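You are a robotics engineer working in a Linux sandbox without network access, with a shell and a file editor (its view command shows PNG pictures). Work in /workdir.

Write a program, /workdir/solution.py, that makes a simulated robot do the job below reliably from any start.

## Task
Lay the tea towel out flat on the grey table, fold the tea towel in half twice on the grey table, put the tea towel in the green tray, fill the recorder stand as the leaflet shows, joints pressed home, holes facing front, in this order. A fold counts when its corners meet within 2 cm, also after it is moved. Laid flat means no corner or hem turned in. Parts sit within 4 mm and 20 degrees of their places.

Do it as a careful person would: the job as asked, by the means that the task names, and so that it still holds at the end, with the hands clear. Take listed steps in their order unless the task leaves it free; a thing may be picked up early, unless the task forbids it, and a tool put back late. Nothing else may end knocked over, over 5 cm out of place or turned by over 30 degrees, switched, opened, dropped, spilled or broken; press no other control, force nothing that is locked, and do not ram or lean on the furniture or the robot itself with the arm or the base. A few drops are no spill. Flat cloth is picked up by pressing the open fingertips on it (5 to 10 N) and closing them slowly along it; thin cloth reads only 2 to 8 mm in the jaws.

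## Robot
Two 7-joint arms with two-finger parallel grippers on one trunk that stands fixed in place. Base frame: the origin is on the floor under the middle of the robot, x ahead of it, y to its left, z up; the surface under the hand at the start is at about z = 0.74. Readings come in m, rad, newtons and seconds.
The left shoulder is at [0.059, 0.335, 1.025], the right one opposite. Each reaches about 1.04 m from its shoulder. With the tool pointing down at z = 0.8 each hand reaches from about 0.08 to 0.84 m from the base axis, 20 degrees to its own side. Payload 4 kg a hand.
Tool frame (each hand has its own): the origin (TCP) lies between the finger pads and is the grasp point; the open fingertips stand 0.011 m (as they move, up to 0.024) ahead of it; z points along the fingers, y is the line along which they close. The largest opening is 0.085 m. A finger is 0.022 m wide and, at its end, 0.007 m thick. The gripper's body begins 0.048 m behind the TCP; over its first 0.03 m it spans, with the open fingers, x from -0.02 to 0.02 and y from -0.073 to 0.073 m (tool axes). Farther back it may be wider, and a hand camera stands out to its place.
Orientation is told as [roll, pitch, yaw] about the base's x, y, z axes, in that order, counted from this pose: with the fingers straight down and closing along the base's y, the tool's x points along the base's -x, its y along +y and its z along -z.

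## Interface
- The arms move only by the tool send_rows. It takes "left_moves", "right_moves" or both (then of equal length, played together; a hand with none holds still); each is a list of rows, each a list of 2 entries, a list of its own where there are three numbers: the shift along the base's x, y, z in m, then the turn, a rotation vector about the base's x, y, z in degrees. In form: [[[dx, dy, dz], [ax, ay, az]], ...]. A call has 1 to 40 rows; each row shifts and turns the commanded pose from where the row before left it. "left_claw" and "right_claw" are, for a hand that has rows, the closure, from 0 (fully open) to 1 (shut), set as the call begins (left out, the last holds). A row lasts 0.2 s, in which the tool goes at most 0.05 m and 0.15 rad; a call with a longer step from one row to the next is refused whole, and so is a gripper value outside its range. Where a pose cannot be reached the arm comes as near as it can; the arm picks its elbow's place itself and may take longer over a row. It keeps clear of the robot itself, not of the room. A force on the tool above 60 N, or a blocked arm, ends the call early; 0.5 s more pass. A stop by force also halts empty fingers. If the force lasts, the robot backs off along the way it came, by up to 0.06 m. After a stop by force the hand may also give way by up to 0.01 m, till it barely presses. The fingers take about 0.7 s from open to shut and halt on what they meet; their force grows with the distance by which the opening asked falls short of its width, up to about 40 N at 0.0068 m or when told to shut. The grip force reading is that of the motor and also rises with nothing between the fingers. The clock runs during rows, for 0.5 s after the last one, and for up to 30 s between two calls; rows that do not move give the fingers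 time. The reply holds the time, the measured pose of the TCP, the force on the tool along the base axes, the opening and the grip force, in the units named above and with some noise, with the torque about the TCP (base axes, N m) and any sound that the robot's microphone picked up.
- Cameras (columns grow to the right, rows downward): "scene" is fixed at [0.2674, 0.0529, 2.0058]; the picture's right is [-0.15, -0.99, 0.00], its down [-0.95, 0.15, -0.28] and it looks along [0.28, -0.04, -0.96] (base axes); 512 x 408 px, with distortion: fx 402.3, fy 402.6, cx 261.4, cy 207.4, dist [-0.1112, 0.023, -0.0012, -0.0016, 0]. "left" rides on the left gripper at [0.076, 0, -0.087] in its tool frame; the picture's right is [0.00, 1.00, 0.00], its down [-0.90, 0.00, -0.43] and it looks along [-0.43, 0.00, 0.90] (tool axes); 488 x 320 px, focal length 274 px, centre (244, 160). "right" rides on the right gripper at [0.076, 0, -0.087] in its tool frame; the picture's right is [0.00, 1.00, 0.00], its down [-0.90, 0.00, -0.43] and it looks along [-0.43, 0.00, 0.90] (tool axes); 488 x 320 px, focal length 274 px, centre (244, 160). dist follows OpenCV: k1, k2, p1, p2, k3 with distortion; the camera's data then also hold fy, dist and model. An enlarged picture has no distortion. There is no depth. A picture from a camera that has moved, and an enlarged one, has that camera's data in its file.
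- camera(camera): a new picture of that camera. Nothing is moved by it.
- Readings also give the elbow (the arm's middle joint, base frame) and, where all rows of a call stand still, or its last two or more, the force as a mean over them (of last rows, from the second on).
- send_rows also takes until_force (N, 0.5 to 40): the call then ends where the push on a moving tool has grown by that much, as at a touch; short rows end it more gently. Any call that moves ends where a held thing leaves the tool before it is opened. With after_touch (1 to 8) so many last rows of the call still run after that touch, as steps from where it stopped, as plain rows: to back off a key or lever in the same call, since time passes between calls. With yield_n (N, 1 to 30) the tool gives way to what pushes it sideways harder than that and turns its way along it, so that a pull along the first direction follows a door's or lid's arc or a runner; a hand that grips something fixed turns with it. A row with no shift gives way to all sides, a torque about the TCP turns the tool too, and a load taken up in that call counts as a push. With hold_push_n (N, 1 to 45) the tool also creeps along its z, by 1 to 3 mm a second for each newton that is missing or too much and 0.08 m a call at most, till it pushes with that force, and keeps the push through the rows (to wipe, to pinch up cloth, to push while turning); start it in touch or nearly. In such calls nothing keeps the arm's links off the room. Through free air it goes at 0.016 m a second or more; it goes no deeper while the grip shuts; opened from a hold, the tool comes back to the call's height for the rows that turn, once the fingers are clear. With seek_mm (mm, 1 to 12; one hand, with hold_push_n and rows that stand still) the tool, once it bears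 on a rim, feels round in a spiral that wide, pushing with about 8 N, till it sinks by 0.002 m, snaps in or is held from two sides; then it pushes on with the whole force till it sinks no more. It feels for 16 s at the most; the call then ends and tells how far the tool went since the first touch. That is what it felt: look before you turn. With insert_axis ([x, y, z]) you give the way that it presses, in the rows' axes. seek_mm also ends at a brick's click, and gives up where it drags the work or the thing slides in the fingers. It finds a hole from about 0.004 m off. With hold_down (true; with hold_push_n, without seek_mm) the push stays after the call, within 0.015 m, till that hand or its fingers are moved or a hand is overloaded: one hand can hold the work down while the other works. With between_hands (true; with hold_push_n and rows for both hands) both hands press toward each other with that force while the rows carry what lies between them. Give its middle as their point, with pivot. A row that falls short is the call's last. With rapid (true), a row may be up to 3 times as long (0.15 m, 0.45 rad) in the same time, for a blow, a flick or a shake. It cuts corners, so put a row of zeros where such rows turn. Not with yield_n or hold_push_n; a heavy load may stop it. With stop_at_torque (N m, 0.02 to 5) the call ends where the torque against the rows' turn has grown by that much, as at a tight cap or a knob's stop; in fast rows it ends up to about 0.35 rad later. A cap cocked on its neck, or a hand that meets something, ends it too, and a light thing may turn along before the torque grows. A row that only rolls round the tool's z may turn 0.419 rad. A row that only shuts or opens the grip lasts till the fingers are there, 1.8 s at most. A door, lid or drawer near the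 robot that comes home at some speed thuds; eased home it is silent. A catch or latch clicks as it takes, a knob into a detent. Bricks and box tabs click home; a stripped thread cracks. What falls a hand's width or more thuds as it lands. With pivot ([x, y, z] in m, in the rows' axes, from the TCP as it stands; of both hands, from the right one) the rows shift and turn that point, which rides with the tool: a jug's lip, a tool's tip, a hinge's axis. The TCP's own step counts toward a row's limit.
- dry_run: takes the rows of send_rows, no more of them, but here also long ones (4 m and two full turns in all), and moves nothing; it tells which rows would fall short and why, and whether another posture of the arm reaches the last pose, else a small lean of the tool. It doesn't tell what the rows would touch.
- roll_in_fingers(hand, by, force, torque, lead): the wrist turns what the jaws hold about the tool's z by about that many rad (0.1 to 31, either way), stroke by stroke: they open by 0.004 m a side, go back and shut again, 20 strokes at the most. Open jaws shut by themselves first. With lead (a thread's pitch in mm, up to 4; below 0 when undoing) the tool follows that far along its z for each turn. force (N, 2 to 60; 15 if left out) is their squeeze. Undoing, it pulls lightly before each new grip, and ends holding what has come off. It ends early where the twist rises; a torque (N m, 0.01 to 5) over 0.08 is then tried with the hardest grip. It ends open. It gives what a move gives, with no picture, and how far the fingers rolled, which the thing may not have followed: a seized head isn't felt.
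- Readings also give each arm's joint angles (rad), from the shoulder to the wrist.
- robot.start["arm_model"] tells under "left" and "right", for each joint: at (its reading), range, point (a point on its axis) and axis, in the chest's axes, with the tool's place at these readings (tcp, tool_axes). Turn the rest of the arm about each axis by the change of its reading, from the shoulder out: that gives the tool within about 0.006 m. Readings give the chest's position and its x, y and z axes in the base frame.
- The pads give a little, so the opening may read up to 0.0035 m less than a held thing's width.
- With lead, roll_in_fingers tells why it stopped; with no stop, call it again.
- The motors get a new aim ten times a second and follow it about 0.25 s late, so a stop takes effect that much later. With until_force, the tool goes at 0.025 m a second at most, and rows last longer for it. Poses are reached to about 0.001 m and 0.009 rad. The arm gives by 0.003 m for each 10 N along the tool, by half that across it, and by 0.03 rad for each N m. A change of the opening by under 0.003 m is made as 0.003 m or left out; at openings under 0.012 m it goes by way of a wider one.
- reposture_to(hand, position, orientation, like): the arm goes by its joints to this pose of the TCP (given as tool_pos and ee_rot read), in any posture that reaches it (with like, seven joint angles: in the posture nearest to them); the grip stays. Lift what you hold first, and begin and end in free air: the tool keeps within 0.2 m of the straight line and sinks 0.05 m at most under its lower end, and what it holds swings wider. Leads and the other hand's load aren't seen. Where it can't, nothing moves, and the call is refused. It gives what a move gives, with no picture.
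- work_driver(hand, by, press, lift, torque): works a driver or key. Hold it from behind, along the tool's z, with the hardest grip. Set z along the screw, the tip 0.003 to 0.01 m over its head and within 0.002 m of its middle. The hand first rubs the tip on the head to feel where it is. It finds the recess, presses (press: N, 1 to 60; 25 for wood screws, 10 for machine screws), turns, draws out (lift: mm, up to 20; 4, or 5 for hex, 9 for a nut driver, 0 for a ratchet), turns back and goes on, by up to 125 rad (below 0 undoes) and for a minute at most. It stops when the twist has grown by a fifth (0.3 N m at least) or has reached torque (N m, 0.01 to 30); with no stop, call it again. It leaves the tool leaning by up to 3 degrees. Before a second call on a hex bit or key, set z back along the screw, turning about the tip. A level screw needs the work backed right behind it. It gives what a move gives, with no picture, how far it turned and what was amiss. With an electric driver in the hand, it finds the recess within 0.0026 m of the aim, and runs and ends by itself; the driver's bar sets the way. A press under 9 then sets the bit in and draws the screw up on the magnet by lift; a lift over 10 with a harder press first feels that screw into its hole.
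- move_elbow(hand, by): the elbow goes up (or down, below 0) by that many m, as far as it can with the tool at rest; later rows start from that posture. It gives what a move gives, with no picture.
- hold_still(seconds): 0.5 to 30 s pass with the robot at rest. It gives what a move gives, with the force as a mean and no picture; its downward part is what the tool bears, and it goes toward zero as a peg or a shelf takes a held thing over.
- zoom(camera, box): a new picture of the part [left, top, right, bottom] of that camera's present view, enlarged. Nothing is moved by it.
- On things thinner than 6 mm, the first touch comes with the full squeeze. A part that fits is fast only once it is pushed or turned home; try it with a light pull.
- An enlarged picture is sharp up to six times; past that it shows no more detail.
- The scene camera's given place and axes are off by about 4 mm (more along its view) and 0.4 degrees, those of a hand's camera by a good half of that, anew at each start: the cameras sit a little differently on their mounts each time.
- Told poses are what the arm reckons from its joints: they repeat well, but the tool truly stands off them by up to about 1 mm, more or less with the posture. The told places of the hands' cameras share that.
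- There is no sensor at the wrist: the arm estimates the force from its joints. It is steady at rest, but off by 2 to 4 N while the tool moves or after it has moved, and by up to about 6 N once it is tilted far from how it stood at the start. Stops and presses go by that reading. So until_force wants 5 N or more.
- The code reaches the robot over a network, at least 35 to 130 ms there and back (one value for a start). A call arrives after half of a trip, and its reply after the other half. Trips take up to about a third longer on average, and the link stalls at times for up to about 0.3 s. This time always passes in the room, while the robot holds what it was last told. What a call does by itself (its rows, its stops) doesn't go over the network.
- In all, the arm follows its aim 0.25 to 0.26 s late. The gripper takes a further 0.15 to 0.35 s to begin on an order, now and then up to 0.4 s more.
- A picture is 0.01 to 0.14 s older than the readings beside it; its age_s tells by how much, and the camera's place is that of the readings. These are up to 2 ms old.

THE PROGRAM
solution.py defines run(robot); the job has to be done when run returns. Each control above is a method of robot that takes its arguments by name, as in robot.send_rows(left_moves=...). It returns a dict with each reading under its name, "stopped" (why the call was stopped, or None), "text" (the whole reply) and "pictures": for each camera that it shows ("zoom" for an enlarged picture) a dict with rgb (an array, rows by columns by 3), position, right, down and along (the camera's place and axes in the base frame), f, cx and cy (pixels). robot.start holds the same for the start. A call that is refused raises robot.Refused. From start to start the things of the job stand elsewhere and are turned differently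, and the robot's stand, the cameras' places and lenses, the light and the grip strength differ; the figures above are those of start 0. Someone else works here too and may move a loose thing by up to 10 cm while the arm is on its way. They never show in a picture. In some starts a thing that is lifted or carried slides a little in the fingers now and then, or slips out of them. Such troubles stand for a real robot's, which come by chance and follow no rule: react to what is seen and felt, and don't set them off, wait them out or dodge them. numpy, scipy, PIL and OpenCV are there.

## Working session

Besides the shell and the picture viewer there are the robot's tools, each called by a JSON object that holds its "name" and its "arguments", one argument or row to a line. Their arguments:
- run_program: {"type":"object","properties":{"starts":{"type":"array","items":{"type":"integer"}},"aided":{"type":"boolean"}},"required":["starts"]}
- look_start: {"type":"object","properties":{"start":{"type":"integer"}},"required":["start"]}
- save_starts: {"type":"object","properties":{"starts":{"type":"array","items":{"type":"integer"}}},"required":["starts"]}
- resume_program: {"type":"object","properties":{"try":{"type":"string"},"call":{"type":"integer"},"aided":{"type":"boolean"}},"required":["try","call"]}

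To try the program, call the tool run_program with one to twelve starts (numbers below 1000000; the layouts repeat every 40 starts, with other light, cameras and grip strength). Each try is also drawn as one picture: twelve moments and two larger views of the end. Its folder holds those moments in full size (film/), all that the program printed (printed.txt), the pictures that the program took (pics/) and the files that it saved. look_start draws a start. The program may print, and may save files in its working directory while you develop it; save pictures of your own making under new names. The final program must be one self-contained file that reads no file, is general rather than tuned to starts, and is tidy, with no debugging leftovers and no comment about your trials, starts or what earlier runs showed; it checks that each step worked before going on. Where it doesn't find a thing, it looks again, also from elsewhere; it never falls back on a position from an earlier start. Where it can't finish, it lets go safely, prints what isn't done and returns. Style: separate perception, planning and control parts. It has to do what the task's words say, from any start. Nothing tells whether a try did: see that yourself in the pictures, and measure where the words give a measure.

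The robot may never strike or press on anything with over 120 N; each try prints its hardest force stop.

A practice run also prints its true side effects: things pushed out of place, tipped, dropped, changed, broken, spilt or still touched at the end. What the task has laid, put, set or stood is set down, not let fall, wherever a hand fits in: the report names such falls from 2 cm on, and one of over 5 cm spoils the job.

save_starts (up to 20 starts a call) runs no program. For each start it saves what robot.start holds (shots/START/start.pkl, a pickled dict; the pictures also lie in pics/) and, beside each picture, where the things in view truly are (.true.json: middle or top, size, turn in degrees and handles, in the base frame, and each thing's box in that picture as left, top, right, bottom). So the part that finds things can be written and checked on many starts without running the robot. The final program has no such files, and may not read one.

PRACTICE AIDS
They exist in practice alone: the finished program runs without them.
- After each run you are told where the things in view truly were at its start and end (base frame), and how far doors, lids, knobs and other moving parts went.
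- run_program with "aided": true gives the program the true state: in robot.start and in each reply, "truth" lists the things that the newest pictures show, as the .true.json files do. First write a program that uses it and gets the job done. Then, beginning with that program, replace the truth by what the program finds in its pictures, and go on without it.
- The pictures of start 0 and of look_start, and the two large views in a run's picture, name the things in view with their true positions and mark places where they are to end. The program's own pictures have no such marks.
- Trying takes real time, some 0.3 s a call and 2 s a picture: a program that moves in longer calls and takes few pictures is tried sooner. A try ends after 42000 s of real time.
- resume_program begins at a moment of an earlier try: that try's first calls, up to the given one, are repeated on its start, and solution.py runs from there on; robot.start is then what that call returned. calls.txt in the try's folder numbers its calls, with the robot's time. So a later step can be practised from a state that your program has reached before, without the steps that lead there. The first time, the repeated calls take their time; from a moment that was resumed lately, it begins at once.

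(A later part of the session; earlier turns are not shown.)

{"name": "run_program", "arguments": {
  "starts": [246,265,255,258,260,261,263,264,272,274,256,262]
}}

```text
start 246: the program ran to its end; ended at 1139 s after 506 calls; force stops 0; side effects: none; picture: runs/109_start246/film.png
truly, at the start (base frame, m): tea towel middle [0.519, 0.152, 0.758], its own corners [[0.448, 0.062, 0.75], [0.489, 0.136, 0.741], [0.679, 0.182, 0.741], [0.456, 0.23, 0.741]], 28% lying open; grey table top [0.574, 0.098, 0.74], turned -85.0 degrees; towel tray top [0.471, 0.419, 0.744], turned -78.0 degrees; recorder stand middle [0.429, -0.109, 0.765], turned -82.0 degrees; cleaning rod middle [0.656, -0.351, 0.855], turned -87.0 degrees; cream foot joint middle [0.457, -0.301, 0.781], turned -86.0 degrees; red foot joint middle [0.398, -0.373, 0.781], turned -86.0 degrees; blue foot joint middle [0.394, -0.305, 0.781], turned -86.0 degrees; cream middle joint middle [0.526, -0.365, 0.835], turned -86.0 degrees; cream head joint middle [0.585, -0.293, 0.811], turned -86.0 degrees; red middle joint middle [0.589, -0.361, 0.835], turned -86.0 degrees; red head joint middle [0.521, -0.297, 0.811], turned -86.0 degrees; blue middle joint middle [0.649, -0.289, 0.835], turned -86.0 degrees; blue head joint middle [0.462, -0.369, 0.811], turned -86.0 degrees; drying board middle [0.523, -0.331, 0.759], turned -86.0 degrees; leaflet middle [0.815, -0.217, 0.873], turned -85.0 degrees
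truly, at the end (base frame, m): tea towel middle [0.461, 0.442, 0.748], its own corners [[0.349, 0.481, 0.747], [0.35, 0.476, 0.748], [0.35, 0.47, 0.749], [0.35, 0.479, 0.745]], 26% lying open; grey table top [0.574, 0.098, 0.74], turned -85.0 degrees; towel tray top [0.471, 0.418, 0.744], turned -78.0 degrees; recorder stand middle [0.429, -0.109, 0.765], turned -82.0 degrees; cleaning rod middle [0.539, -0.086, 0.861], turned -87.0 degrees; cream foot joint middle [0.325, -0.123, 0.787], turned -81.0 degrees; red foot joint middle [0.399, -0.114, 0.787], turned -82.0 degrees; blue foot joint middle [0.473, -0.103, 0.787], turned -87.0 degrees; cream middle joint middle [0.325, -0.123, 0.888], turned -83.0 degrees; cream head joint middle [0.325, -0.123, 1.019], turned -81.0 degrees; red middle joint middle [0.399, -0.113, 0.888], turned -82.0 degrees; red head joint middle [0.398, -0.114, 1.02], turned -79.0 degrees; blue middle joint middle [0.473, -0.103, 0.888], turned -83.0 degrees; blue head joint middle [0.473, -0.103, 1.019], turned -85.0 degrees; green tray middle [0.471, 0.418, 0.755], turned -78.0 degrees; drying board middle [0.523, -0.331, 0.759], turned -86.0 degrees

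start 265: the program ran to its end; ended at 1101 s after 495 calls; force stops 0; side effects: none; picture: runs/109_start265/film.png
truly, at the start (base frame, m): tea towel middle [0.573, 0.159, 0.758], its own corners [[0.469, 0.091, 0.741], [0.55, 0.147, 0.741], [0.727, 0.188, 0.741], [0.507, 0.22, 0.741]], 30% lying open; grey table top [0.568, 0.114, 0.74], turned -84.0 degrees; towel tray top [0.467, 0.432, 0.744], turned -72.0 degrees; recorder stand middle [0.536, -0.023, 0.765], turned -61.0 degrees; cleaning rod middle [0.618, -0.34, 0.855], turned -96.0 degrees; cream foot joint middle [0.431, -0.258, 0.781], turned -96.0 degrees; red foot joint middle [0.36, -0.319, 0.781], turned -96.0 degrees; blue foot joint middle [0.367, -0.251, 0.781], turned -96.0 degrees; cream middle joint middle [0.487, -0.332, 0.835], turned -96.0 degrees; cream head joint middle [0.558, -0.271, 0.811], turned -96.0 degrees; red middle joint middle [0.551, -0.339, 0.835], turned -96.0 degrees; red head joint middle [0.494, -0.264, 0.811], turned -96.0 degrees; blue middle joint middle [0.622, -0.278, 0.835], turned -96.0 degrees; blue head joint middle [0.424, -0.325, 0.811], turned -96.0 degrees; drying board middle [0.491, -0.298, 0.759], turned -96.0 degrees; green tray middle [0.467, 0.432, 0.755], turned -72.0 degrees
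truly, at the end (base frame, m): tea towel middle [0.455, 0.444, 0.748], its own corners [[0.342, 0.486, 0.746], [0.345, 0.484, 0.748], [0.345, 0.475, 0.753], [0.344, 0.483, 0.745]], 26% lying open; grey table top [0.568, 0.114, 0.74], turned -84.0 degrees; towel tray top [0.468, 0.434, 0.744], turned -72.0 degrees; recorder stand middle [0.537, -0.022, 0.765], turned -61.0 degrees; cleaning rod middle [0.642, 0.035, 0.861], turned -98.0 degrees; cream foot joint middle [0.444, -0.074, 0.787], turned -62.0 degrees; red foot joint middle [0.51, -0.038, 0.787], turned -59.0 degrees; blue foot joint middle [0.576, -0.001, 0.787], turned -64.0 degrees; cream middle joint middle [0.444, -0.074, 0.888], turned -62.0 degrees; cream head joint middle [0.444, -0.074, 1.019], turned -61.0 degrees; red middle joint middle [0.51, -0.038, 0.888], turned -63.0 degrees; red head joint middle [0.51, -0.037, 1.019], turned -61.0 degrees; blue middle joint middle [0.576, -0.001, 0.888], turned -62.0 degrees; blue head joint middle [0.576, -0.001, 1.019], turned -61.0 degrees; green tray middle [0.468, 0.434, 0.755], turned -72.0 degrees; drying board middle [0.491, -0.298, 0.759], turned -96.0 degrees

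start 255: the program ran to its end; ended at 1212 s after 566 calls; force stops 0; side effects: none; picture: runs/109_start255/film.png
truly, at the start (base frame, m): tea towel middle [0.636, 0.081, 0.757], its own corners [[0.516, 0.072, 0.759], [0.594, 0.096, 0.741], [0.787, -0.019, 0.741], [0.646, 0.203, 0.741]], 31% lying open; grey table top [0.624, 0.025, 0.74], turned -97.0 degrees; towel tray top [0.588, 0.386, 0.744], turned -77.0 degrees; recorder stand middle [0.463, -0.126, 0.765], turned -102.0 degrees; cleaning rod middle [0.595, -0.451, 0.855], turned -117.0 degrees; cream foot joint middle [0.45, -0.308, 0.781], turned -117.0 degrees; red foot joint middle [0.362, -0.339, 0.781], turned -117.0 degrees; blue foot joint middle [0.393, -0.279, 0.781], turned -117.0 degrees; cream middle joint middle [0.476, -0.397, 0.835], turned -117.0 degrees; cream head joint middle [0.564, -0.366, 0.811], turned -117.0 degrees; red middle joint middle [0.533, -0.427, 0.835], turned -117.0 degrees; red head joint middle [0.507, -0.337, 0.811], turned -117.0 degrees; blue middle joint middle [0.621, -0.395, 0.835], turned -117.0 degrees; blue head joint middle [0.419, -0.368, 0.811], turned -117.0 degrees; drying board middle [0.491, -0.367, 0.759], turned -117.0 degrees; leaflet middle [0.788, -0.291, 0.873], turned -99.0 degrees
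truly, at the end (base frame, m): tea towel middle [0.577, 0.381, 0.747], its own corners [[0.471, 0.436, 0.747], [0.469, 0.432, 0.747], [0.471, 0.427, 0.75], [0.473, 0.434, 0.745]], 27% lying open; grey table top [0.624, 0.025, 0.74], turned -97.0 degrees; towel tray top [0.589, 0.386, 0.744], turned -77.0 degrees; recorder stand middle [0.463, -0.125, 0.765], turned -102.0 degrees; cleaning rod middle [0.579, -0.145, 0.861], turned -119.0 degrees; cream foot joint middle [0.36, -0.104, 0.787], turned -102.0 degrees; red foot joint middle [0.433, -0.119, 0.787], turned -102.0 degrees; blue foot joint middle [0.507, -0.134, 0.787], turned -119.0 degrees; cream middle joint middle [0.36, -0.104, 0.888], turned -102.0 degrees; cream head joint middle [0.36, -0.104, 1.019], turned -110.0 degrees; red middle joint middle [0.434, -0.119, 0.888], turned -102.0 degrees; red head joint middle [0.434, -0.119, 1.019], turned -101.0 degrees; blue middle joint middle [0.507, -0.134, 0.888], turned -115.0 degrees; blue head joint middle [0.507, -0.135, 1.019], turned -107.0 degrees; drying board middle [0.491, -0.367, 0.759], turned -117.0 degrees; green tray middle [0.589, 0.386, 0.755], turned -77.0 degrees

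start 258: the program ran to its end; ended at 1300 s after 551 calls; force stops 0; side effects: none; picture: runs/109_start258/film.png
truly, at the start (base frame, m): tea towel middle [0.632, -0.088, 0.757], its own corners [[0.545, -0.155, 0.754], [0.6, -0.098, 0.741], [0.81, -0.101, 0.756], [0.598, 0.023, 0.742]], 32% lying open; grey table top [0.646, -0.074, 0.74], turned -93.0 degrees; towel tray top [0.564, 0.236, 0.744], turned -81.0 degrees; recorder stand middle [0.586, -0.322, 0.765], turned -94.0 degrees; cleaning rod middle [0.642, -0.495, 0.855], turned -92.0 degrees; cream foot joint middle [0.45, -0.425, 0.781], turned -92.0 degrees; red foot joint middle [0.384, -0.491, 0.781], turned -92.0 degrees; blue foot joint middle [0.386, -0.423, 0.781], turned -92.0 degrees; cream middle joint middle [0.511, -0.496, 0.835], turned -92.0 degrees; cream head joint middle [0.578, -0.431, 0.811], turned -92.0 degrees; red middle joint middle [0.575, -0.499, 0.835], turned -92.0 degrees; red head joint middle [0.514, -0.428, 0.811], turned -92.0 degrees; blue middle joint middle [0.642, -0.433, 0.835], turned -92.0 degrees; blue head joint middle [0.448, -0.493, 0.811], turned -92.0 degrees; drying board middle [0.513, -0.462, 0.759], turned -92.0 degrees; green tray middle [0.564, 0.236, 0.755], turned -81.0 degrees
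truly, at the end (base frame, m): tea towel middle [0.566, 0.254, 0.748], its own corners [[0.466, 0.314, 0.746], [0.464, 0.31, 0.748], [0.461, 0.302, 0.749], [0.462, 0.307, 0.745]], 26% lying open; grey table top [0.646, -0.074, 0.74], turned -93.0 degrees; towel tray top [0.565, 0.237, 0.744], turned -81.0 degrees; recorder stand middle [0.586, -0.322, 0.765], turned -94.0 degrees; cleaning rod middle [0.699, -0.336, 0.861], turned -91.0 degrees; cream foot joint middle [0.48, -0.314, 0.787], turned -95.0 degrees; red foot joint middle [0.556, -0.319, 0.787], turned -93.0 degrees; blue foot joint middle [0.631, -0.325, 0.787], turned -91.0 degrees; cream middle joint middle [0.48, -0.314, 0.888], turned -95.0 degrees; cream head joint middle [0.48, -0.314, 1.019], turned -96.0 degrees; red middle joint middle [0.556, -0.319, 0.888], turned -94.0 degrees; red head joint middle [0.555, -0.319, 1.019], turned -96.0 degrees; blue middle joint middle [0.631, -0.325, 0.888], turned -95.0 degrees; blue head joint middle [0.631, -0.325, 1.019], turned -96.0 degrees; drying board middle [0.513, -0.462, 0.759], turned -92.0 degrees; green tray middle [0.565, 0.237, 0.755], turned -81.0 degrees

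start 260: the program ran to its end; ended at 1218 s after 505 calls; force stops 0; side effects: none; picture: runs/109_start260/film.png
truly, at the start (base frame, m): tea towel middle [0.527, 0.026, 0.756], its own corners [[0.41, 0.001, 0.77], [0.487, 0.033, 0.741], [0.666, -0.062, 0.769], [0.535, 0.16, 0.741]], 32% lying open; grey table top [0.578, -0.015, 0.74], turned -90.0 degrees; towel tray top [0.489, 0.301, 0.744], turned -91.0 degrees; recorder stand middle [0.525, -0.181, 0.765], turned -70.0 degrees; cleaning rod middle [0.617, -0.474, 0.855], turned -94.0 degrees; cream foot joint middle [0.427, -0.4, 0.781], turned -94.0 degrees; red foot joint middle [0.359, -0.464, 0.781], turned -94.0 degrees; blue foot joint middle [0.363, -0.396, 0.781], turned -94.0 degrees; cream middle joint middle [0.486, -0.472, 0.835], turned -94.0 degrees; cream head joint middle [0.554, -0.408, 0.811], turned -94.0 degrees; red middle joint middle [0.55, -0.476, 0.835], turned -94.0 degrees; red head joint middle [0.491, -0.404, 0.811], turned -94.0 degrees; blue middle joint middle [0.618, -0.412, 0.835], turned -94.0 degrees; blue head joint middle [0.422, -0.468, 0.811], turned -94.0 degrees; drying board middle [0.488, -0.438, 0.759], turned -94.0 degrees; leaflet middle [0.79, -0.249, 0.873], turned -88.0 degrees
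truly, at the end (base frame, m): tea towel middle [0.478, 0.31, 0.747], its own corners [[0.389, 0.386, 0.746], [0.387, 0.381, 0.748], [0.383, 0.378, 0.751], [0.386, 0.382, 0.745]], 26% lying open; grey table top [0.578, -0.015, 0.74], turned -90.0 degrees; towel tray top [0.49, 0.301, 0.744], turned -91.0 degrees; recorder stand middle [0.525, -0.181, 0.765], turned -70.0 degrees; cleaning rod middle [0.637, -0.147, 0.861], turned -93.0 degrees; cream foot joint middle [0.426, -0.216, 0.787], turned -71.0 degrees; red foot joint middle [0.496, -0.191, 0.787], turned -65.0 degrees; blue foot joint middle [0.567, -0.165, 0.787], turned -67.0 degrees; cream middle joint middle [0.426, -0.216, 0.888], turned -72.0 degrees; cream head joint middle [0.426, -0.216, 1.019], turned -71.0 degrees; red middle joint middle [0.496, -0.191, 0.888], turned -72.0 degrees; red head joint middle [0.496, -0.191, 1.019], turned -72.0 degrees; blue middle joint middle [0.568, -0.165, 0.888], turned -74.0 degrees; blue head joint middle [0.568, -0.165, 1.019], turned -73.0 degrees; drying board middle [0.488, -0.438, 0.759], turned -94.0 degrees; green tray middle [0.49, 0.301, 0.755], turned -91.0 degrees

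start 261: the program ran to its end; ended at 1107 s after 496 calls; force stops 0; side effects: none; picture: runs/109_start261/film.png
truly, at the start (base frame, m): tea towel middle [0.537, -0.023, 0.757], its own corners [[0.423, -0.045, 0.753], [0.505, -0.015, 0.741], [0.682, -0.117, 0.741], [0.557, 0.096, 0.741]], 29% lying open; grey table top [0.64, -0.014, 0.74], turned -94.0 degrees; towel tray top [0.69, 0.365, 0.744], turned -108.0 degrees; recorder stand middle [0.507, -0.217, 0.765], turned -122.0 degrees; cleaning rod middle [0.645, -0.46, 0.855], turned -101.0 degrees; cream foot joint middle [0.466, -0.361, 0.781], turned -101.0 degrees; red foot joint middle [0.39, -0.415, 0.781], turned -101.0 degrees; blue foot joint middle [0.403, -0.349, 0.781], turned -101.0 degrees; cream middle joint middle [0.515, -0.44, 0.835], turned -101.0 degrees; cream head joint middle [0.591, -0.386, 0.811], turned -101.0 degrees; red middle joint middle [0.578, -0.453, 0.835], turned -101.0 degrees; red head joint middle [0.529, -0.374, 0.811], turned -101.0 degrees; blue middle joint middle [0.654, -0.399, 0.835], turned -101.0 degrees; blue head joint middle [0.453, -0.428, 0.811], turned -101.0 degrees; drying board middle [0.522, -0.407, 0.759], turned -101.0 degrees; leaflet middle [0.827, -0.38, 0.873], turned -95.0 degrees
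truly, at the end (base frame, m): tea towel middle [0.69, 0.365, 0.748], its own corners [[0.623, 0.46, 0.746], [0.622, 0.457, 0.748], [0.618, 0.451, 0.749], [0.625, 0.462, 0.745]], 26% lying open; grey table top [0.64, -0.014, 0.74], turned -94.0 degrees; towel tray top [0.691, 0.364, 0.744], turned -108.0 degrees; recorder stand middle [0.507, -0.217, 0.765], turned -122.0 degrees; cleaning rod middle [0.602, -0.278, 0.861], turned -102.0 degrees; cream foot joint middle [0.419, -0.162, 0.787], turned -123.0 degrees; red foot joint middle [0.481, -0.201, 0.787], turned -128.0 degrees; blue foot joint middle [0.545, -0.241, 0.787], turned -131.0 degrees; cream middle joint middle [0.419, -0.162, 0.888], turned -122.0 degrees; cream head joint middle [0.419, -0.162, 1.019], turned -122.0 degrees; red middle joint middle [0.481, -0.201, 0.888], turned -122.0 degrees; red head joint middle [0.482, -0.201, 1.019], turned -121.0 degrees; blue middle joint middle [0.545, -0.241, 0.888], turned -125.0 degrees; blue head joint middle [0.545, -0.241, 1.019], turned -121.0 degrees; drying board middle [0.523, -0.406, 0.759], turned -102.0 degrees

start 263: the program ran to its end; ended at 1090 s after 505 calls; force stops 0; side effects: none; picture: runs/109_start263/film.png
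truly, at the start (base frame, m): tea towel middle [0.691, 0.057, 0.757], its own corners [[0.61, -0.038, 0.778], [0.658, 0.039, 0.741], [0.855, 0.1, 0.741], [0.623, 0.154, 0.741]], 30% lying open; grey table top [0.713, 0.04, 0.74], turned -94.0 degrees; towel tray top [0.661, 0.428, 0.744], turned -99.0 degrees; recorder stand middle [0.543, -0.115, 0.765], turned -122.0 degrees; cleaning rod middle [0.665, -0.421, 0.855], turned -109.0 degrees; cream foot joint middle [0.497, -0.282, 0.781], turned 159.0 degrees; red foot joint middle [0.418, -0.345, 0.781], turned -108.0 degrees; blue foot joint middle [0.44, -0.281, 0.781], turned -108.0 degrees; cream middle joint middle [0.54, -0.386, 0.835], turned -108.0 degrees; cream head joint middle [0.622, -0.342, 0.811], turned -108.0 degrees; red middle joint middle [0.6, -0.406, 0.835], turned -108.0 degrees; red head joint middle [0.561, -0.321, 0.811], turned -108.0 degrees; blue middle joint middle [0.682, -0.362, 0.835], turned -108.0 degrees; blue head joint middle [0.479, -0.366, 0.811], turned -108.0 degrees; drying board middle [0.55, -0.354, 0.759], turned -108.0 degrees
truly, at the end (base frame, m): tea towel middle [0.66, 0.445, 0.748], its own corners [[0.57, 0.519, 0.747], [0.579, 0.534, 0.745], [0.573, 0.523, 0.748], [0.571, 0.518, 0.745]], 26% lying open; grey table top [0.713, 0.04, 0.74], turned -94.0 degrees; towel tray top [0.661, 0.427, 0.744], turned -99.0 degrees; recorder stand middle [0.543, -0.114, 0.765], turned -122.0 degrees; cleaning rod middle [0.638, -0.181, 0.861], turned -110.0 degrees; cream foot joint middle [0.454, -0.059, 0.787], turned -130.0 degrees; red foot joint middle [0.518, -0.098, 0.787], turned -122.0 degrees; blue foot joint middle [0.581, -0.139, 0.787], turned -127.0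 degrees; cream middle joint middle [0.454, -0.059, 0.888], turned -120.0 degrees; cream head joint middle [0.453, -0.058, 1.02], turned -122.0 degrees; red middle joint middle [0.518, -0.098, 0.888], turned -124.0 degrees; red head joint middle [0.518, -0.099, 1.019], turned -126.0 degrees; blue middle joint middle [0.581, -0.139, 0.888], turned -122.0 degrees; blue head joint middle [0.581, -0.139, 1.019], turned -130.0 degrees; drying board middle [0.55, -0.354, 0.759], turned -108.0 degrees; green tray middle [0.661, 0.427, 0.755], turned -99.0 degrees

start 264: the program ran to its end; ended at 1550 s after 651 calls; force stops 0; side effects: none; picture: runs/109_start264/film.png
truly, at the start (base frame, m): tea towel middle [0.602, 0.028, 0.758], its own corners [[0.528, -0.059, 0.763], [0.568, 0.011, 0.741], [0.767, 0.069, 0.742], [0.543, 0.116, 0.741]], 28% lying open; towel tray top [0.506, 0.341, 0.744], turned -80.0 degrees; recorder stand middle [0.527, -0.132, 0.765], turned -86.0 degrees; cleaning rod middle [0.69, -0.424, 0.855], turned -81.0 degrees; cream foot joint middle [0.488, -0.394, 0.781], turned -81.0 degrees; red foot joint middle [0.436, -0.472, 0.781], turned -81.0 degrees; blue foot joint middle [0.441, -0.389, 0.781], turned 14.0 degrees; cream middle joint middle [0.562, -0.451, 0.835], turned -81.0 degrees; cream head joint middle [0.614, -0.374, 0.811], turned -81.0 degrees; red middle joint middle [0.625, -0.441, 0.835], turned -81.0 degrees; red head joint middle [0.551, -0.384, 0.811], turned -81.0 degrees; blue middle joint middle [0.678, -0.364, 0.835], turned -81.0 degrees; blue head joint middle [0.499, -0.462, 0.811], turned -81.0 degrees; drying board middle [0.557, -0.418, 0.759], turned -81.0 degrees; leaflet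 middle [0.851, -0.299, 0.873], turned -91.0 degrees; green tray middle [0.506, 0.341, 0.755], turned -80.0 degrees
truly, at the end (base frame, m): tea towel middle [0.494, 0.353, 0.747], its own corners [[0.393, 0.41, 0.745], [0.388, 0.406, 0.75], [0.386, 0.399, 0.753], [0.392, 0.405, 0.745]], 26% lying open; grey table top [0.628, 0.0, 0.74], turned -86.0 degrees; towel tray top [0.506, 0.341, 0.744], turned -80.0 degrees; recorder stand middle [0.527, -0.132, 0.765], turned -86.0 degrees; cleaning rod middle [0.639, -0.126, 0.861], turned -82.0 degrees; cream foot joint middle [0.422, -0.139, 0.787], turned -88.0 degrees; red foot joint middle [0.497, -0.134, 0.787], turned -88.0 degrees; blue foot joint middle [0.572, -0.129, 0.787], turned -87.0 degrees; cream middle joint middle [0.422, -0.139, 0.888], turned -90.0 degrees; cream head joint middle [0.422, -0.139, 1.019], turned -89.0 degrees; red middle joint middle [0.497, -0.134, 0.888], turned -87.0 degrees; red head joint middle [0.497, -0.134, 1.019], turned -88.0 degrees; blue middle joint middle [0.572, -0.129, 0.888], turned -86.0 degrees; blue head joint middle [0.572, -0.13, 1.019], turned -89.0 degrees; green tray middle [0.506, 0.341, 0.755], turned -80.0 degrees; drying board middle [0.556, -0.418, 0.759], turned -81.0 degrees

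start 272: the program ran to its end; ended at 1606 s after 671 calls; force stops 0; side effects: none; picture: runs/109_start272/film.png
truly, at the start (base frame, m): tea towel middle [0.684, -0.002, 0.755], its own corners [[0.547, 0.03, 0.741], [0.647, -0.007, 0.741], [0.822, -0.08, 0.743], [0.708, 0.114, 0.741]], 33% lying open; grey table top [0.73, -0.054, 0.74], turned -95.0 degrees; towel tray top [0.714, 0.273, 0.744], turned -99.0 degrees; recorder stand middle [0.677, -0.212, 0.765], turned -72.0 degrees; cleaning rod middle [0.741, -0.461, 0.855], turned -104.0 degrees; cream foot joint middle [0.568, -0.353, 0.781], turned -104.0 degrees; red foot joint middle [0.489, -0.403, 0.781], turned -104.0 degrees; blue foot joint middle [0.506, -0.337, 0.781], turned -104.0 degrees; cream middle joint middle [0.613, -0.434, 0.835], turned -104.0 degrees; cream head joint middle [0.692, -0.384, 0.811], turned -104.0 degrees; red middle joint middle [0.675, -0.45, 0.835], turned -104.0 degrees; red head joint middle [0.63, -0.368, 0.811], turned -104.0 degrees; blue middle joint middle [0.754, -0.4, 0.835], turned -104.0 degrees; blue head joint middle [0.551, -0.419, 0.811], turned -104.0 degrees; green tray middle [0.714, 0.273, 0.755], turned -99.0 degrees; drying board middle [0.621, -0.401, 0.759], turned -104.0 degrees
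truly, at the end (base frame, m): tea towel middle [0.709, 0.287, 0.748], its own corners [[0.622, 0.37, 0.746], [0.622, 0.364, 0.748], [0.621, 0.36, 0.75], [0.618, 0.363, 0.745]], 26% lying open; grey table top [0.73, -0.054, 0.74], turned -95.0 degrees; towel tray top [0.713, 0.273, 0.744], turned -99.0 degrees; recorder stand middle [0.678, -0.212, 0.765], turned -72.0 degrees; cleaning rod middle [0.777, -0.178, 0.861], turned -105.0 degrees; cream foot joint middle [0.577, -0.244, 0.787], turned -72.0 degrees; red foot joint middle [0.648, -0.221, 0.787], turned -72.0 degrees; blue foot joint middle [0.72, -0.198, 0.787], turned -77.0 degrees; cream middle joint middle [0.577, -0.244, 0.888], turned -72.0 degrees; cream head joint middle [0.577, -0.244, 1.019], turned -72.0 degrees; red middle joint middle [0.648, -0.221, 0.888], turned -73.0 degrees; red head joint middle [0.648, -0.221, 1.019], turned -72.0 degrees; blue middle joint middle [0.72, -0.198, 0.888], turned -73.0 degrees; blue head joint middle [0.72, -0.198, 1.019], turned -70.0 degrees; drying board middle [0.621, -0.401, 0.759], turned -104.0 degrees

start 274: the program ran to its end; ended at 1201 s after 501 calls; force stops 0; side effects: none; picture: runs/109_start274/film.png
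truly, at the start (base frame, m): tea towel middle [0.6, 0.029, 0.761], its own corners [[0.51, -0.048, 0.75], [0.564, 0.023, 0.741], [0.741, 0.061, 0.742], [0.519, 0.084, 0.742]], 27% lying open; grey table top [0.687, 0.036, 0.74], turned -88.0 degrees; towel tray top [0.697, 0.408, 0.744], turned -111.0 degrees; recorder stand middle [0.635, -0.15, 0.765], turned -89.0 degrees; cleaning rod middle [0.748, -0.296, 0.855], turned -81.0 degrees; cream foot joint middle [0.546, -0.265, 0.781], turned -81.0 degrees; red foot joint middle [0.493, -0.342, 0.781], turned -81.0 degrees; blue foot joint middle [0.472, -0.257, 0.781], turned -10.0 degrees; cream middle joint middle [0.62, -0.322, 0.835], turned -81.0 degrees; cream head joint middle [0.672, -0.245, 0.811], turned -81.0 degrees; red middle joint middle [0.683, -0.312, 0.835], turned -81.0 degrees; red head joint middle [0.609, -0.255, 0.811], turned -81.0 degrees; blue middle joint middle [0.736, -0.235, 0.835], turned -81.0 degrees; blue head joint middle [0.556, -0.332, 0.811], turned -81.0 degrees; drying board middle [0.614, -0.288, 0.759], turned -81.0 degrees; green tray middle [0.697, 0.408, 0.755], turned -111.0 degrees
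truly, at the end (base frame, m): tea towel middle [0.69, 0.421, 0.748], its own corners [[0.633, 0.525, 0.746], [0.627, 0.521, 0.748], [0.625, 0.517, 0.75], [0.633, 0.52, 0.745]], 27% lying open; grey table top [0.687, 0.036, 0.74], turned -88.0 degrees; towel tray top [0.696, 0.408, 0.744], turned -111.0 degrees; recorder stand middle [0.635, -0.15, 0.765], turned -89.0 degrees; cleaning rod middle [0.747, -0.147, 0.861], turned -80.0 degrees; cream foot joint middle [0.531, -0.152, 0.787], turned -90.0 degrees; red foot joint middle [0.606, -0.151, 0.787], turned -90.0 degrees; blue foot joint middle [0.68, -0.149, 0.787], turned -90.0 degrees; cream middle joint middle [0.531, -0.152, 0.888], turned -90.0 degrees; cream head joint middle [0.531, -0.152, 1.019], turned -89.0 degrees; red middle joint middle [0.606, -0.15, 0.888], turned -90.0 degrees; red head joint middle [0.607, -0.15, 1.019], turned -90.0 degrees; blue middle joint middle [0.68, -0.149, 0.888], turned -89.0 degrees; blue head joint middle [0.68, -0.149, 1.019], turned -92.0 degrees; drying board middle [0.616, -0.284, 0.759], turned -80.0 degrees

start 256: the program ran to its end; ended at 1207 s after 531 calls; force stops 0; side effects: none; picture: runs/109_start256/film.png
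truly, at the start (base frame, m): tea towel middle [0.596, 0.024, 0.756], its own corners [[0.516, -0.066, 0.748], [0.569, 0.002, 0.741], [0.757, 0.087, 0.768], [0.518, 0.136, 0.741]], 33% lying open; grey table top [0.617, 0.004, 0.74], turned -85.0 degrees; towel tray top [0.483, 0.375, 0.744], turned -95.0 degrees; recorder stand middle [0.561, -0.207, 0.765], turned -64.0 degrees; cleaning rod middle [0.709, -0.485, 0.855], turned -100.0 degrees; cream foot joint middle [0.528, -0.39, 0.781], turned -100.0 degrees; red foot joint middle [0.453, -0.446, 0.781], turned -100.0 degrees; blue foot joint middle [0.464, -0.379, 0.781], turned -100.0 degrees; cream middle joint middle [0.579, -0.469, 0.835], turned -100.0 degrees; cream head joint middle [0.654, -0.413, 0.811], turned -100.0 degrees; red middle joint middle [0.642, -0.48, 0.835], turned -100.0 degrees; red head joint middle [0.591, -0.402, 0.811], turned -100.0 degrees; blue middle joint middle [0.717, -0.424, 0.835], turned -100.0 degrees; blue head joint middle [0.516, -0.457, 0.811], turned -100.0 degrees; drying board middle [0.585, -0.435, 0.759], turned -100.0 degrees; green tray middle [0.483, 0.375, 0.755], turned -95.0 degrees
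truly, at the end (base frame, m): tea towel middle [0.467, 0.375, 0.748], its own corners [[0.379, 0.452, 0.746], [0.383, 0.456, 0.747], [0.376, 0.449, 0.749], [0.376, 0.448, 0.745]], 26% lying open; grey table top [0.617, 0.004, 0.74], turned -85.0 degrees; towel tray top [0.483, 0.374, 0.744], turned -95.0 degrees; recorder stand middle [0.562, -0.207, 0.765], turned -64.0 degrees; cleaning rod middle [0.658, -0.163, 0.861], turned -98.0 degrees; cream foot joint middle [0.467, -0.253, 0.787], turned -66.0 degrees; red foot joint middle [0.534, -0.221, 0.787], turned -66.0 degrees; blue foot joint middle [0.602, -0.188, 0.787], turned -70.0 degrees; cream middle joint middle [0.467, -0.253, 0.888], turned -66.0 degrees; cream head joint middle [0.467, -0.253, 1.019], turned -64.0 degrees; red middle joint middle [0.534, -0.221, 0.888], turned -66.0 degrees; red head joint middle [0.534, -0.221, 1.019], turned -70.0 degrees; blue middle joint middle [0.602, -0.188, 0.888], turned -65.0 degrees; blue head joint middle [0.602, -0.188, 1.019], turned -65.0 degrees; green tray middle [0.483, 0.374, 0.755], turned -95.0 degrees; drying board middle [0.585, -0.436, 0.759], turned -100.0 degrees

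start 262: the program ran to its end; ended at 1364 s after 656 calls; force stops 0; side effects: none; picture: runs/109_start262/film.png
truly, at the start (base frame, m): tea towel middle [0.583, 0.112, 0.76], its own corners [[0.485, 0.049, 0.75], [0.53, 0.103, 0.741], [0.731, 0.066, 0.764], [0.542, 0.217, 0.742]], 27% lying open; grey table top [0.576, 0.053, 0.74], turned -91.0 degrees; towel tray top [0.57, 0.385, 0.744], turned -81.0 degrees; recorder stand middle [0.468, -0.073, 0.765], turned -73.0 degrees; cleaning rod middle [0.563, -0.347, 0.855], turned -94.0 degrees; cream foot joint middle [0.386, -0.254, 0.781], turned 56.0 degrees; red foot joint middle [0.304, -0.336, 0.781], turned -94.0 degrees; blue foot joint middle [0.309, -0.268, 0.781], turned -94.0 degrees; cream middle joint middle [0.432, -0.345, 0.835], turned -94.0 degrees; cream head joint middle [0.5, -0.281, 0.811], turned -94.0 degrees; red middle joint middle [0.496, -0.349, 0.835], turned -94.0 degrees; red head joint middle [0.436, -0.277, 0.811], turned -94.0 degrees; blue middle joint middle [0.564, -0.285, 0.835], turned -94.0 degrees; blue head joint middle [0.383, -0.362, 0.763], turned -50.0 degrees; drying board middle [0.434, -0.311, 0.759], turned -94.0 degrees; leaflet middle [0.77, -0.224, 0.873], turned -85.0 degrees
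truly, at the end (base frame, m): tea towel middle [0.557, 0.389, 0.748], its own corners [[0.45, 0.44, 0.745], [0.455, 0.439, 0.749], [0.452, 0.437, 0.75], [0.45, 0.432, 0.745]], 27% lying open; grey table top [0.576, 0.053, 0.74], turned -91.0 degrees; towel tray top [0.57, 0.385, 0.744], turned -81.0 degrees; recorder stand middle [0.468, -0.073, 0.765], turned -73.0 degrees; cleaning rod middle [0.574, -0.033, 0.861], turned -95.0 degrees; cream foot joint middle [0.368, -0.104, 0.787], turned -72.0 degrees; red foot joint middle [0.439, -0.082, 0.787], turned -74.0 degrees; blue foot joint middle [0.511, -0.059, 0.787], turned -75.0 degrees; cream middle joint middle [0.368, -0.104, 0.888], turned -73.0 degrees; cream head joint middle [0.368, -0.104, 1.019], turned -73.0 degrees; red middle joint middle [0.439, -0.082, 0.888], turned -72.0 degrees; red head joint middle [0.439, -0.082, 1.019], turned -80.0 degrees; blue middle joint middle [0.511, -0.059, 0.888], turned -79.0 degrees; blue head joint middle [0.511, -0.059, 1.019], turned -77.0 degrees; drying board middle [0.434, -0.311, 0.759], turned -94.0 degrees; green tray middle [0.57, 0.385, 0.755], turned -81.0 degrees
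```

```bash
cd /workdir && cat runs/109_start*/printed.txt | head; python - <<'E'
import numpy as np
C={246:[[0.349,0.481,0.747],[0.35,0.476,0.748],[0.35,0.47,0.749],[0.35,0.479,0.745]],265:[[0.342,0.486,0.746],[0.345,0.484,0.748],[0.345,0.475,0.753],[0.344,0.483,0.745]],255:[[0.471,0.436,0.747],[0.469,0.432,0.747],[0.471,0.427,0.75],[0.473,0.434,0.745]],258:[[0.466,0.314,0.746],[0.464,0.31,0.748],[0.461,0.302,0.749],[0.462,0.307,0.745]],260:[[0.389,0.386,0.746],[0.387,0.381,0.748],[0.383,0.378,0.751],[0.386,0.382,0.745]],261:[[0.623,0.46,0.746],[0.622,0.457,0.748],[0.618,0.451,0.749],[0.625,0.462,0.745]],263:[[0.57,0.519,0.747],[0.579,0.534,0.745],[0.573,0.523,0.748],[0.571,0.518,0.745]],264:[[0.393,0.41,0.745],[0.388,0.406,0.75],[0.386,0.399,0.753],[0.392,0.405,0.745]],272:[[0.622,0.37,0.746],[0.622,0.364,0.748],[0.621,0.36,0.75],[0.618,0.363,0.745]],274:[[0.633,0.525,0.746],[0.627,0.521,0.748],[0.625,0.517,0.75],[0.633,0.52,0.745]],256:[[0.379,0.452,0.746],[0.383,0.456,0.747],[0.376,0.449,0.749],[0.376,0.448,0.745]],262:[[0.45,0.44,0.745],[0.455,0.439,0.749],[0.452,0.437,0.75],[0.45,0.432,0.745]]}
print({k:round(1000*np.linalg.norm(np.array(c)[:,None]-c,axis=2).max()) for k,c in C.items()})
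E
cat dev/rq.py; head -c 1500 runs/109_start255/calls.txt; ls runs/109_start255/pics | tail -4; cat runs/109_start255/pics/$(ls runs/109_start255/pics | tail -2 | head -1)
```

```text
{246: 11, 265: 13, 255: 9, 258: 13, 260: 11, 261: 14, 263: 18, 264: 15, 272: 11, 274: 12, 256: 11, 262: 9}
"""seating errors: est - true for held part and stand"""
import sys,glob,re,numpy as np
for d in sorted(sum((glob.glob(f'/workdir/runs/{p}*') for p in sys.argv[1:]),[])):
    o=[];cur=''
    for l in open(d+'/log.txt'):
        if l.startswith('in hand'):
            m=re.search(r"\[(\w+) (\w+) (\[.*?\]) tilt ([\d.]+)@\S+ front (\S+)\] \('T', (\[.*?\]), (\d+), (\S+)\)",l)
            if not m: continue
            e=(np.array(eval(m[3]))-eval(m[6]))*1000; cur=f"{m[1][0]}{m[2][0]}({e[0]:.0f},{e[1]:.0f},{e[2]:.0f}"+(f";{(float(m[5])-float(m[8])+180)%360-180:.0f}" if m[5]!='None' else '')+')'; n=0
        elif l.startswith('short'): n+=1
        elif l.startswith('seated') or 'did not go in' in l:
            m=re.search(r"front (\S+)\].*'T', (\[.*?\]), (\d+), (\S+)\)",l)
            o.append(cur.replace('-0','0')+('x%d'%n if n>2 else '')+(f"{(float(m[4])-float(m[1])+180)%360-180:+.0f}" if m and m[1]!='None' else ''))
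    print(d.split('start')[1],*o)
1 1.2 s reposture_to
2 2.9 s reposture_to
3 4.5 s reposture_to
4 6.3 s reposture_to
5 7.4 s send_rows
6 10.6 s send_rows
7 12.3 s reposture_to
8 16.0 s send_rows
9 17.9 s reposture_to
10 20.0 s send_rows
11 20.0 s camera
12 20.1 s camera
13 24.3 s send_rows
14 26.1 s reposture_to
15 27.8 s reposture_to
16 30.0 s send_rows
17 30.0 s camera
18 30.1 s camera
19 33.9 s send_rows
20 33.9 s camera
21 34.0 s camera
22 36.5 s send_rows
23 36.6 s camera
24 36.6 s camera
25 51.2 s send_rows
26 53.0 s send_rows
27 56.1 s send_rows
28 56.1 s camera
29 60.4 s send_rows
30 63.0 s send_rows
31 64.4 s send_rows
32 68.5 s send_rows
33 70.4 s send_rows
34 71.5 s send_rows
35 74.7 s send_rows
36 74.7 s camera
37 78.4 s send_rows
38 78.4 s zoom
39 79.8 s send_rows
40 79.8 s zoom
41 85.5 s send_rows
42 87.0 s send_rows
43 88.2 s send_rows
44 91.8 s send_rows
45 93.0 s send_rows
46 96.2 s send_rows
47 96.3 s zoom
48 97.6 s send_rows
49 97.6 s zoom
50 104.0 s send_rows
51 109.0 s send_rows
52 110.9 s send_rows
53 112.0 s send_rows
54 115.2 s send_rows
55 116.5 s send_rows
56 121.3 s send_rows
57 125.4 s send_rows
58 125.4 s zoom
59 127.7 s send_rows
60 127.8 s zoom
61 133.9 s send_rows
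62 138.9 s send_rows
63 141.3 s send_rows
64 142.5 s send_rows
65 143.9 s send_rows
66 145.4 s send_rows
67 146.8 s send_rows
68 148.3 s send_rows
69 149.7 s send_rows
70 150.9 s send_rows
71 156.5 s send_rows
72 157.6 s send_rows
73 163.8 s send_rows
74 164.9 s send_rows
75 165.9 s send_rows
76 167.3 s send_rows
77 613_zoom.json
613_zoom.png
621_zoom.json
621_zoom.png
{"position": [0.1966, -0.068, 1.2239], "right": [0.2108, 0.9776, -0.0032], "down": [0.7483, -0.1592, 0.644], "along": [0.6291, -0.1381, -0.765], "f": 589.2, "cx": 242.9, "cy": 161.1, "age_s": 0.029}
```

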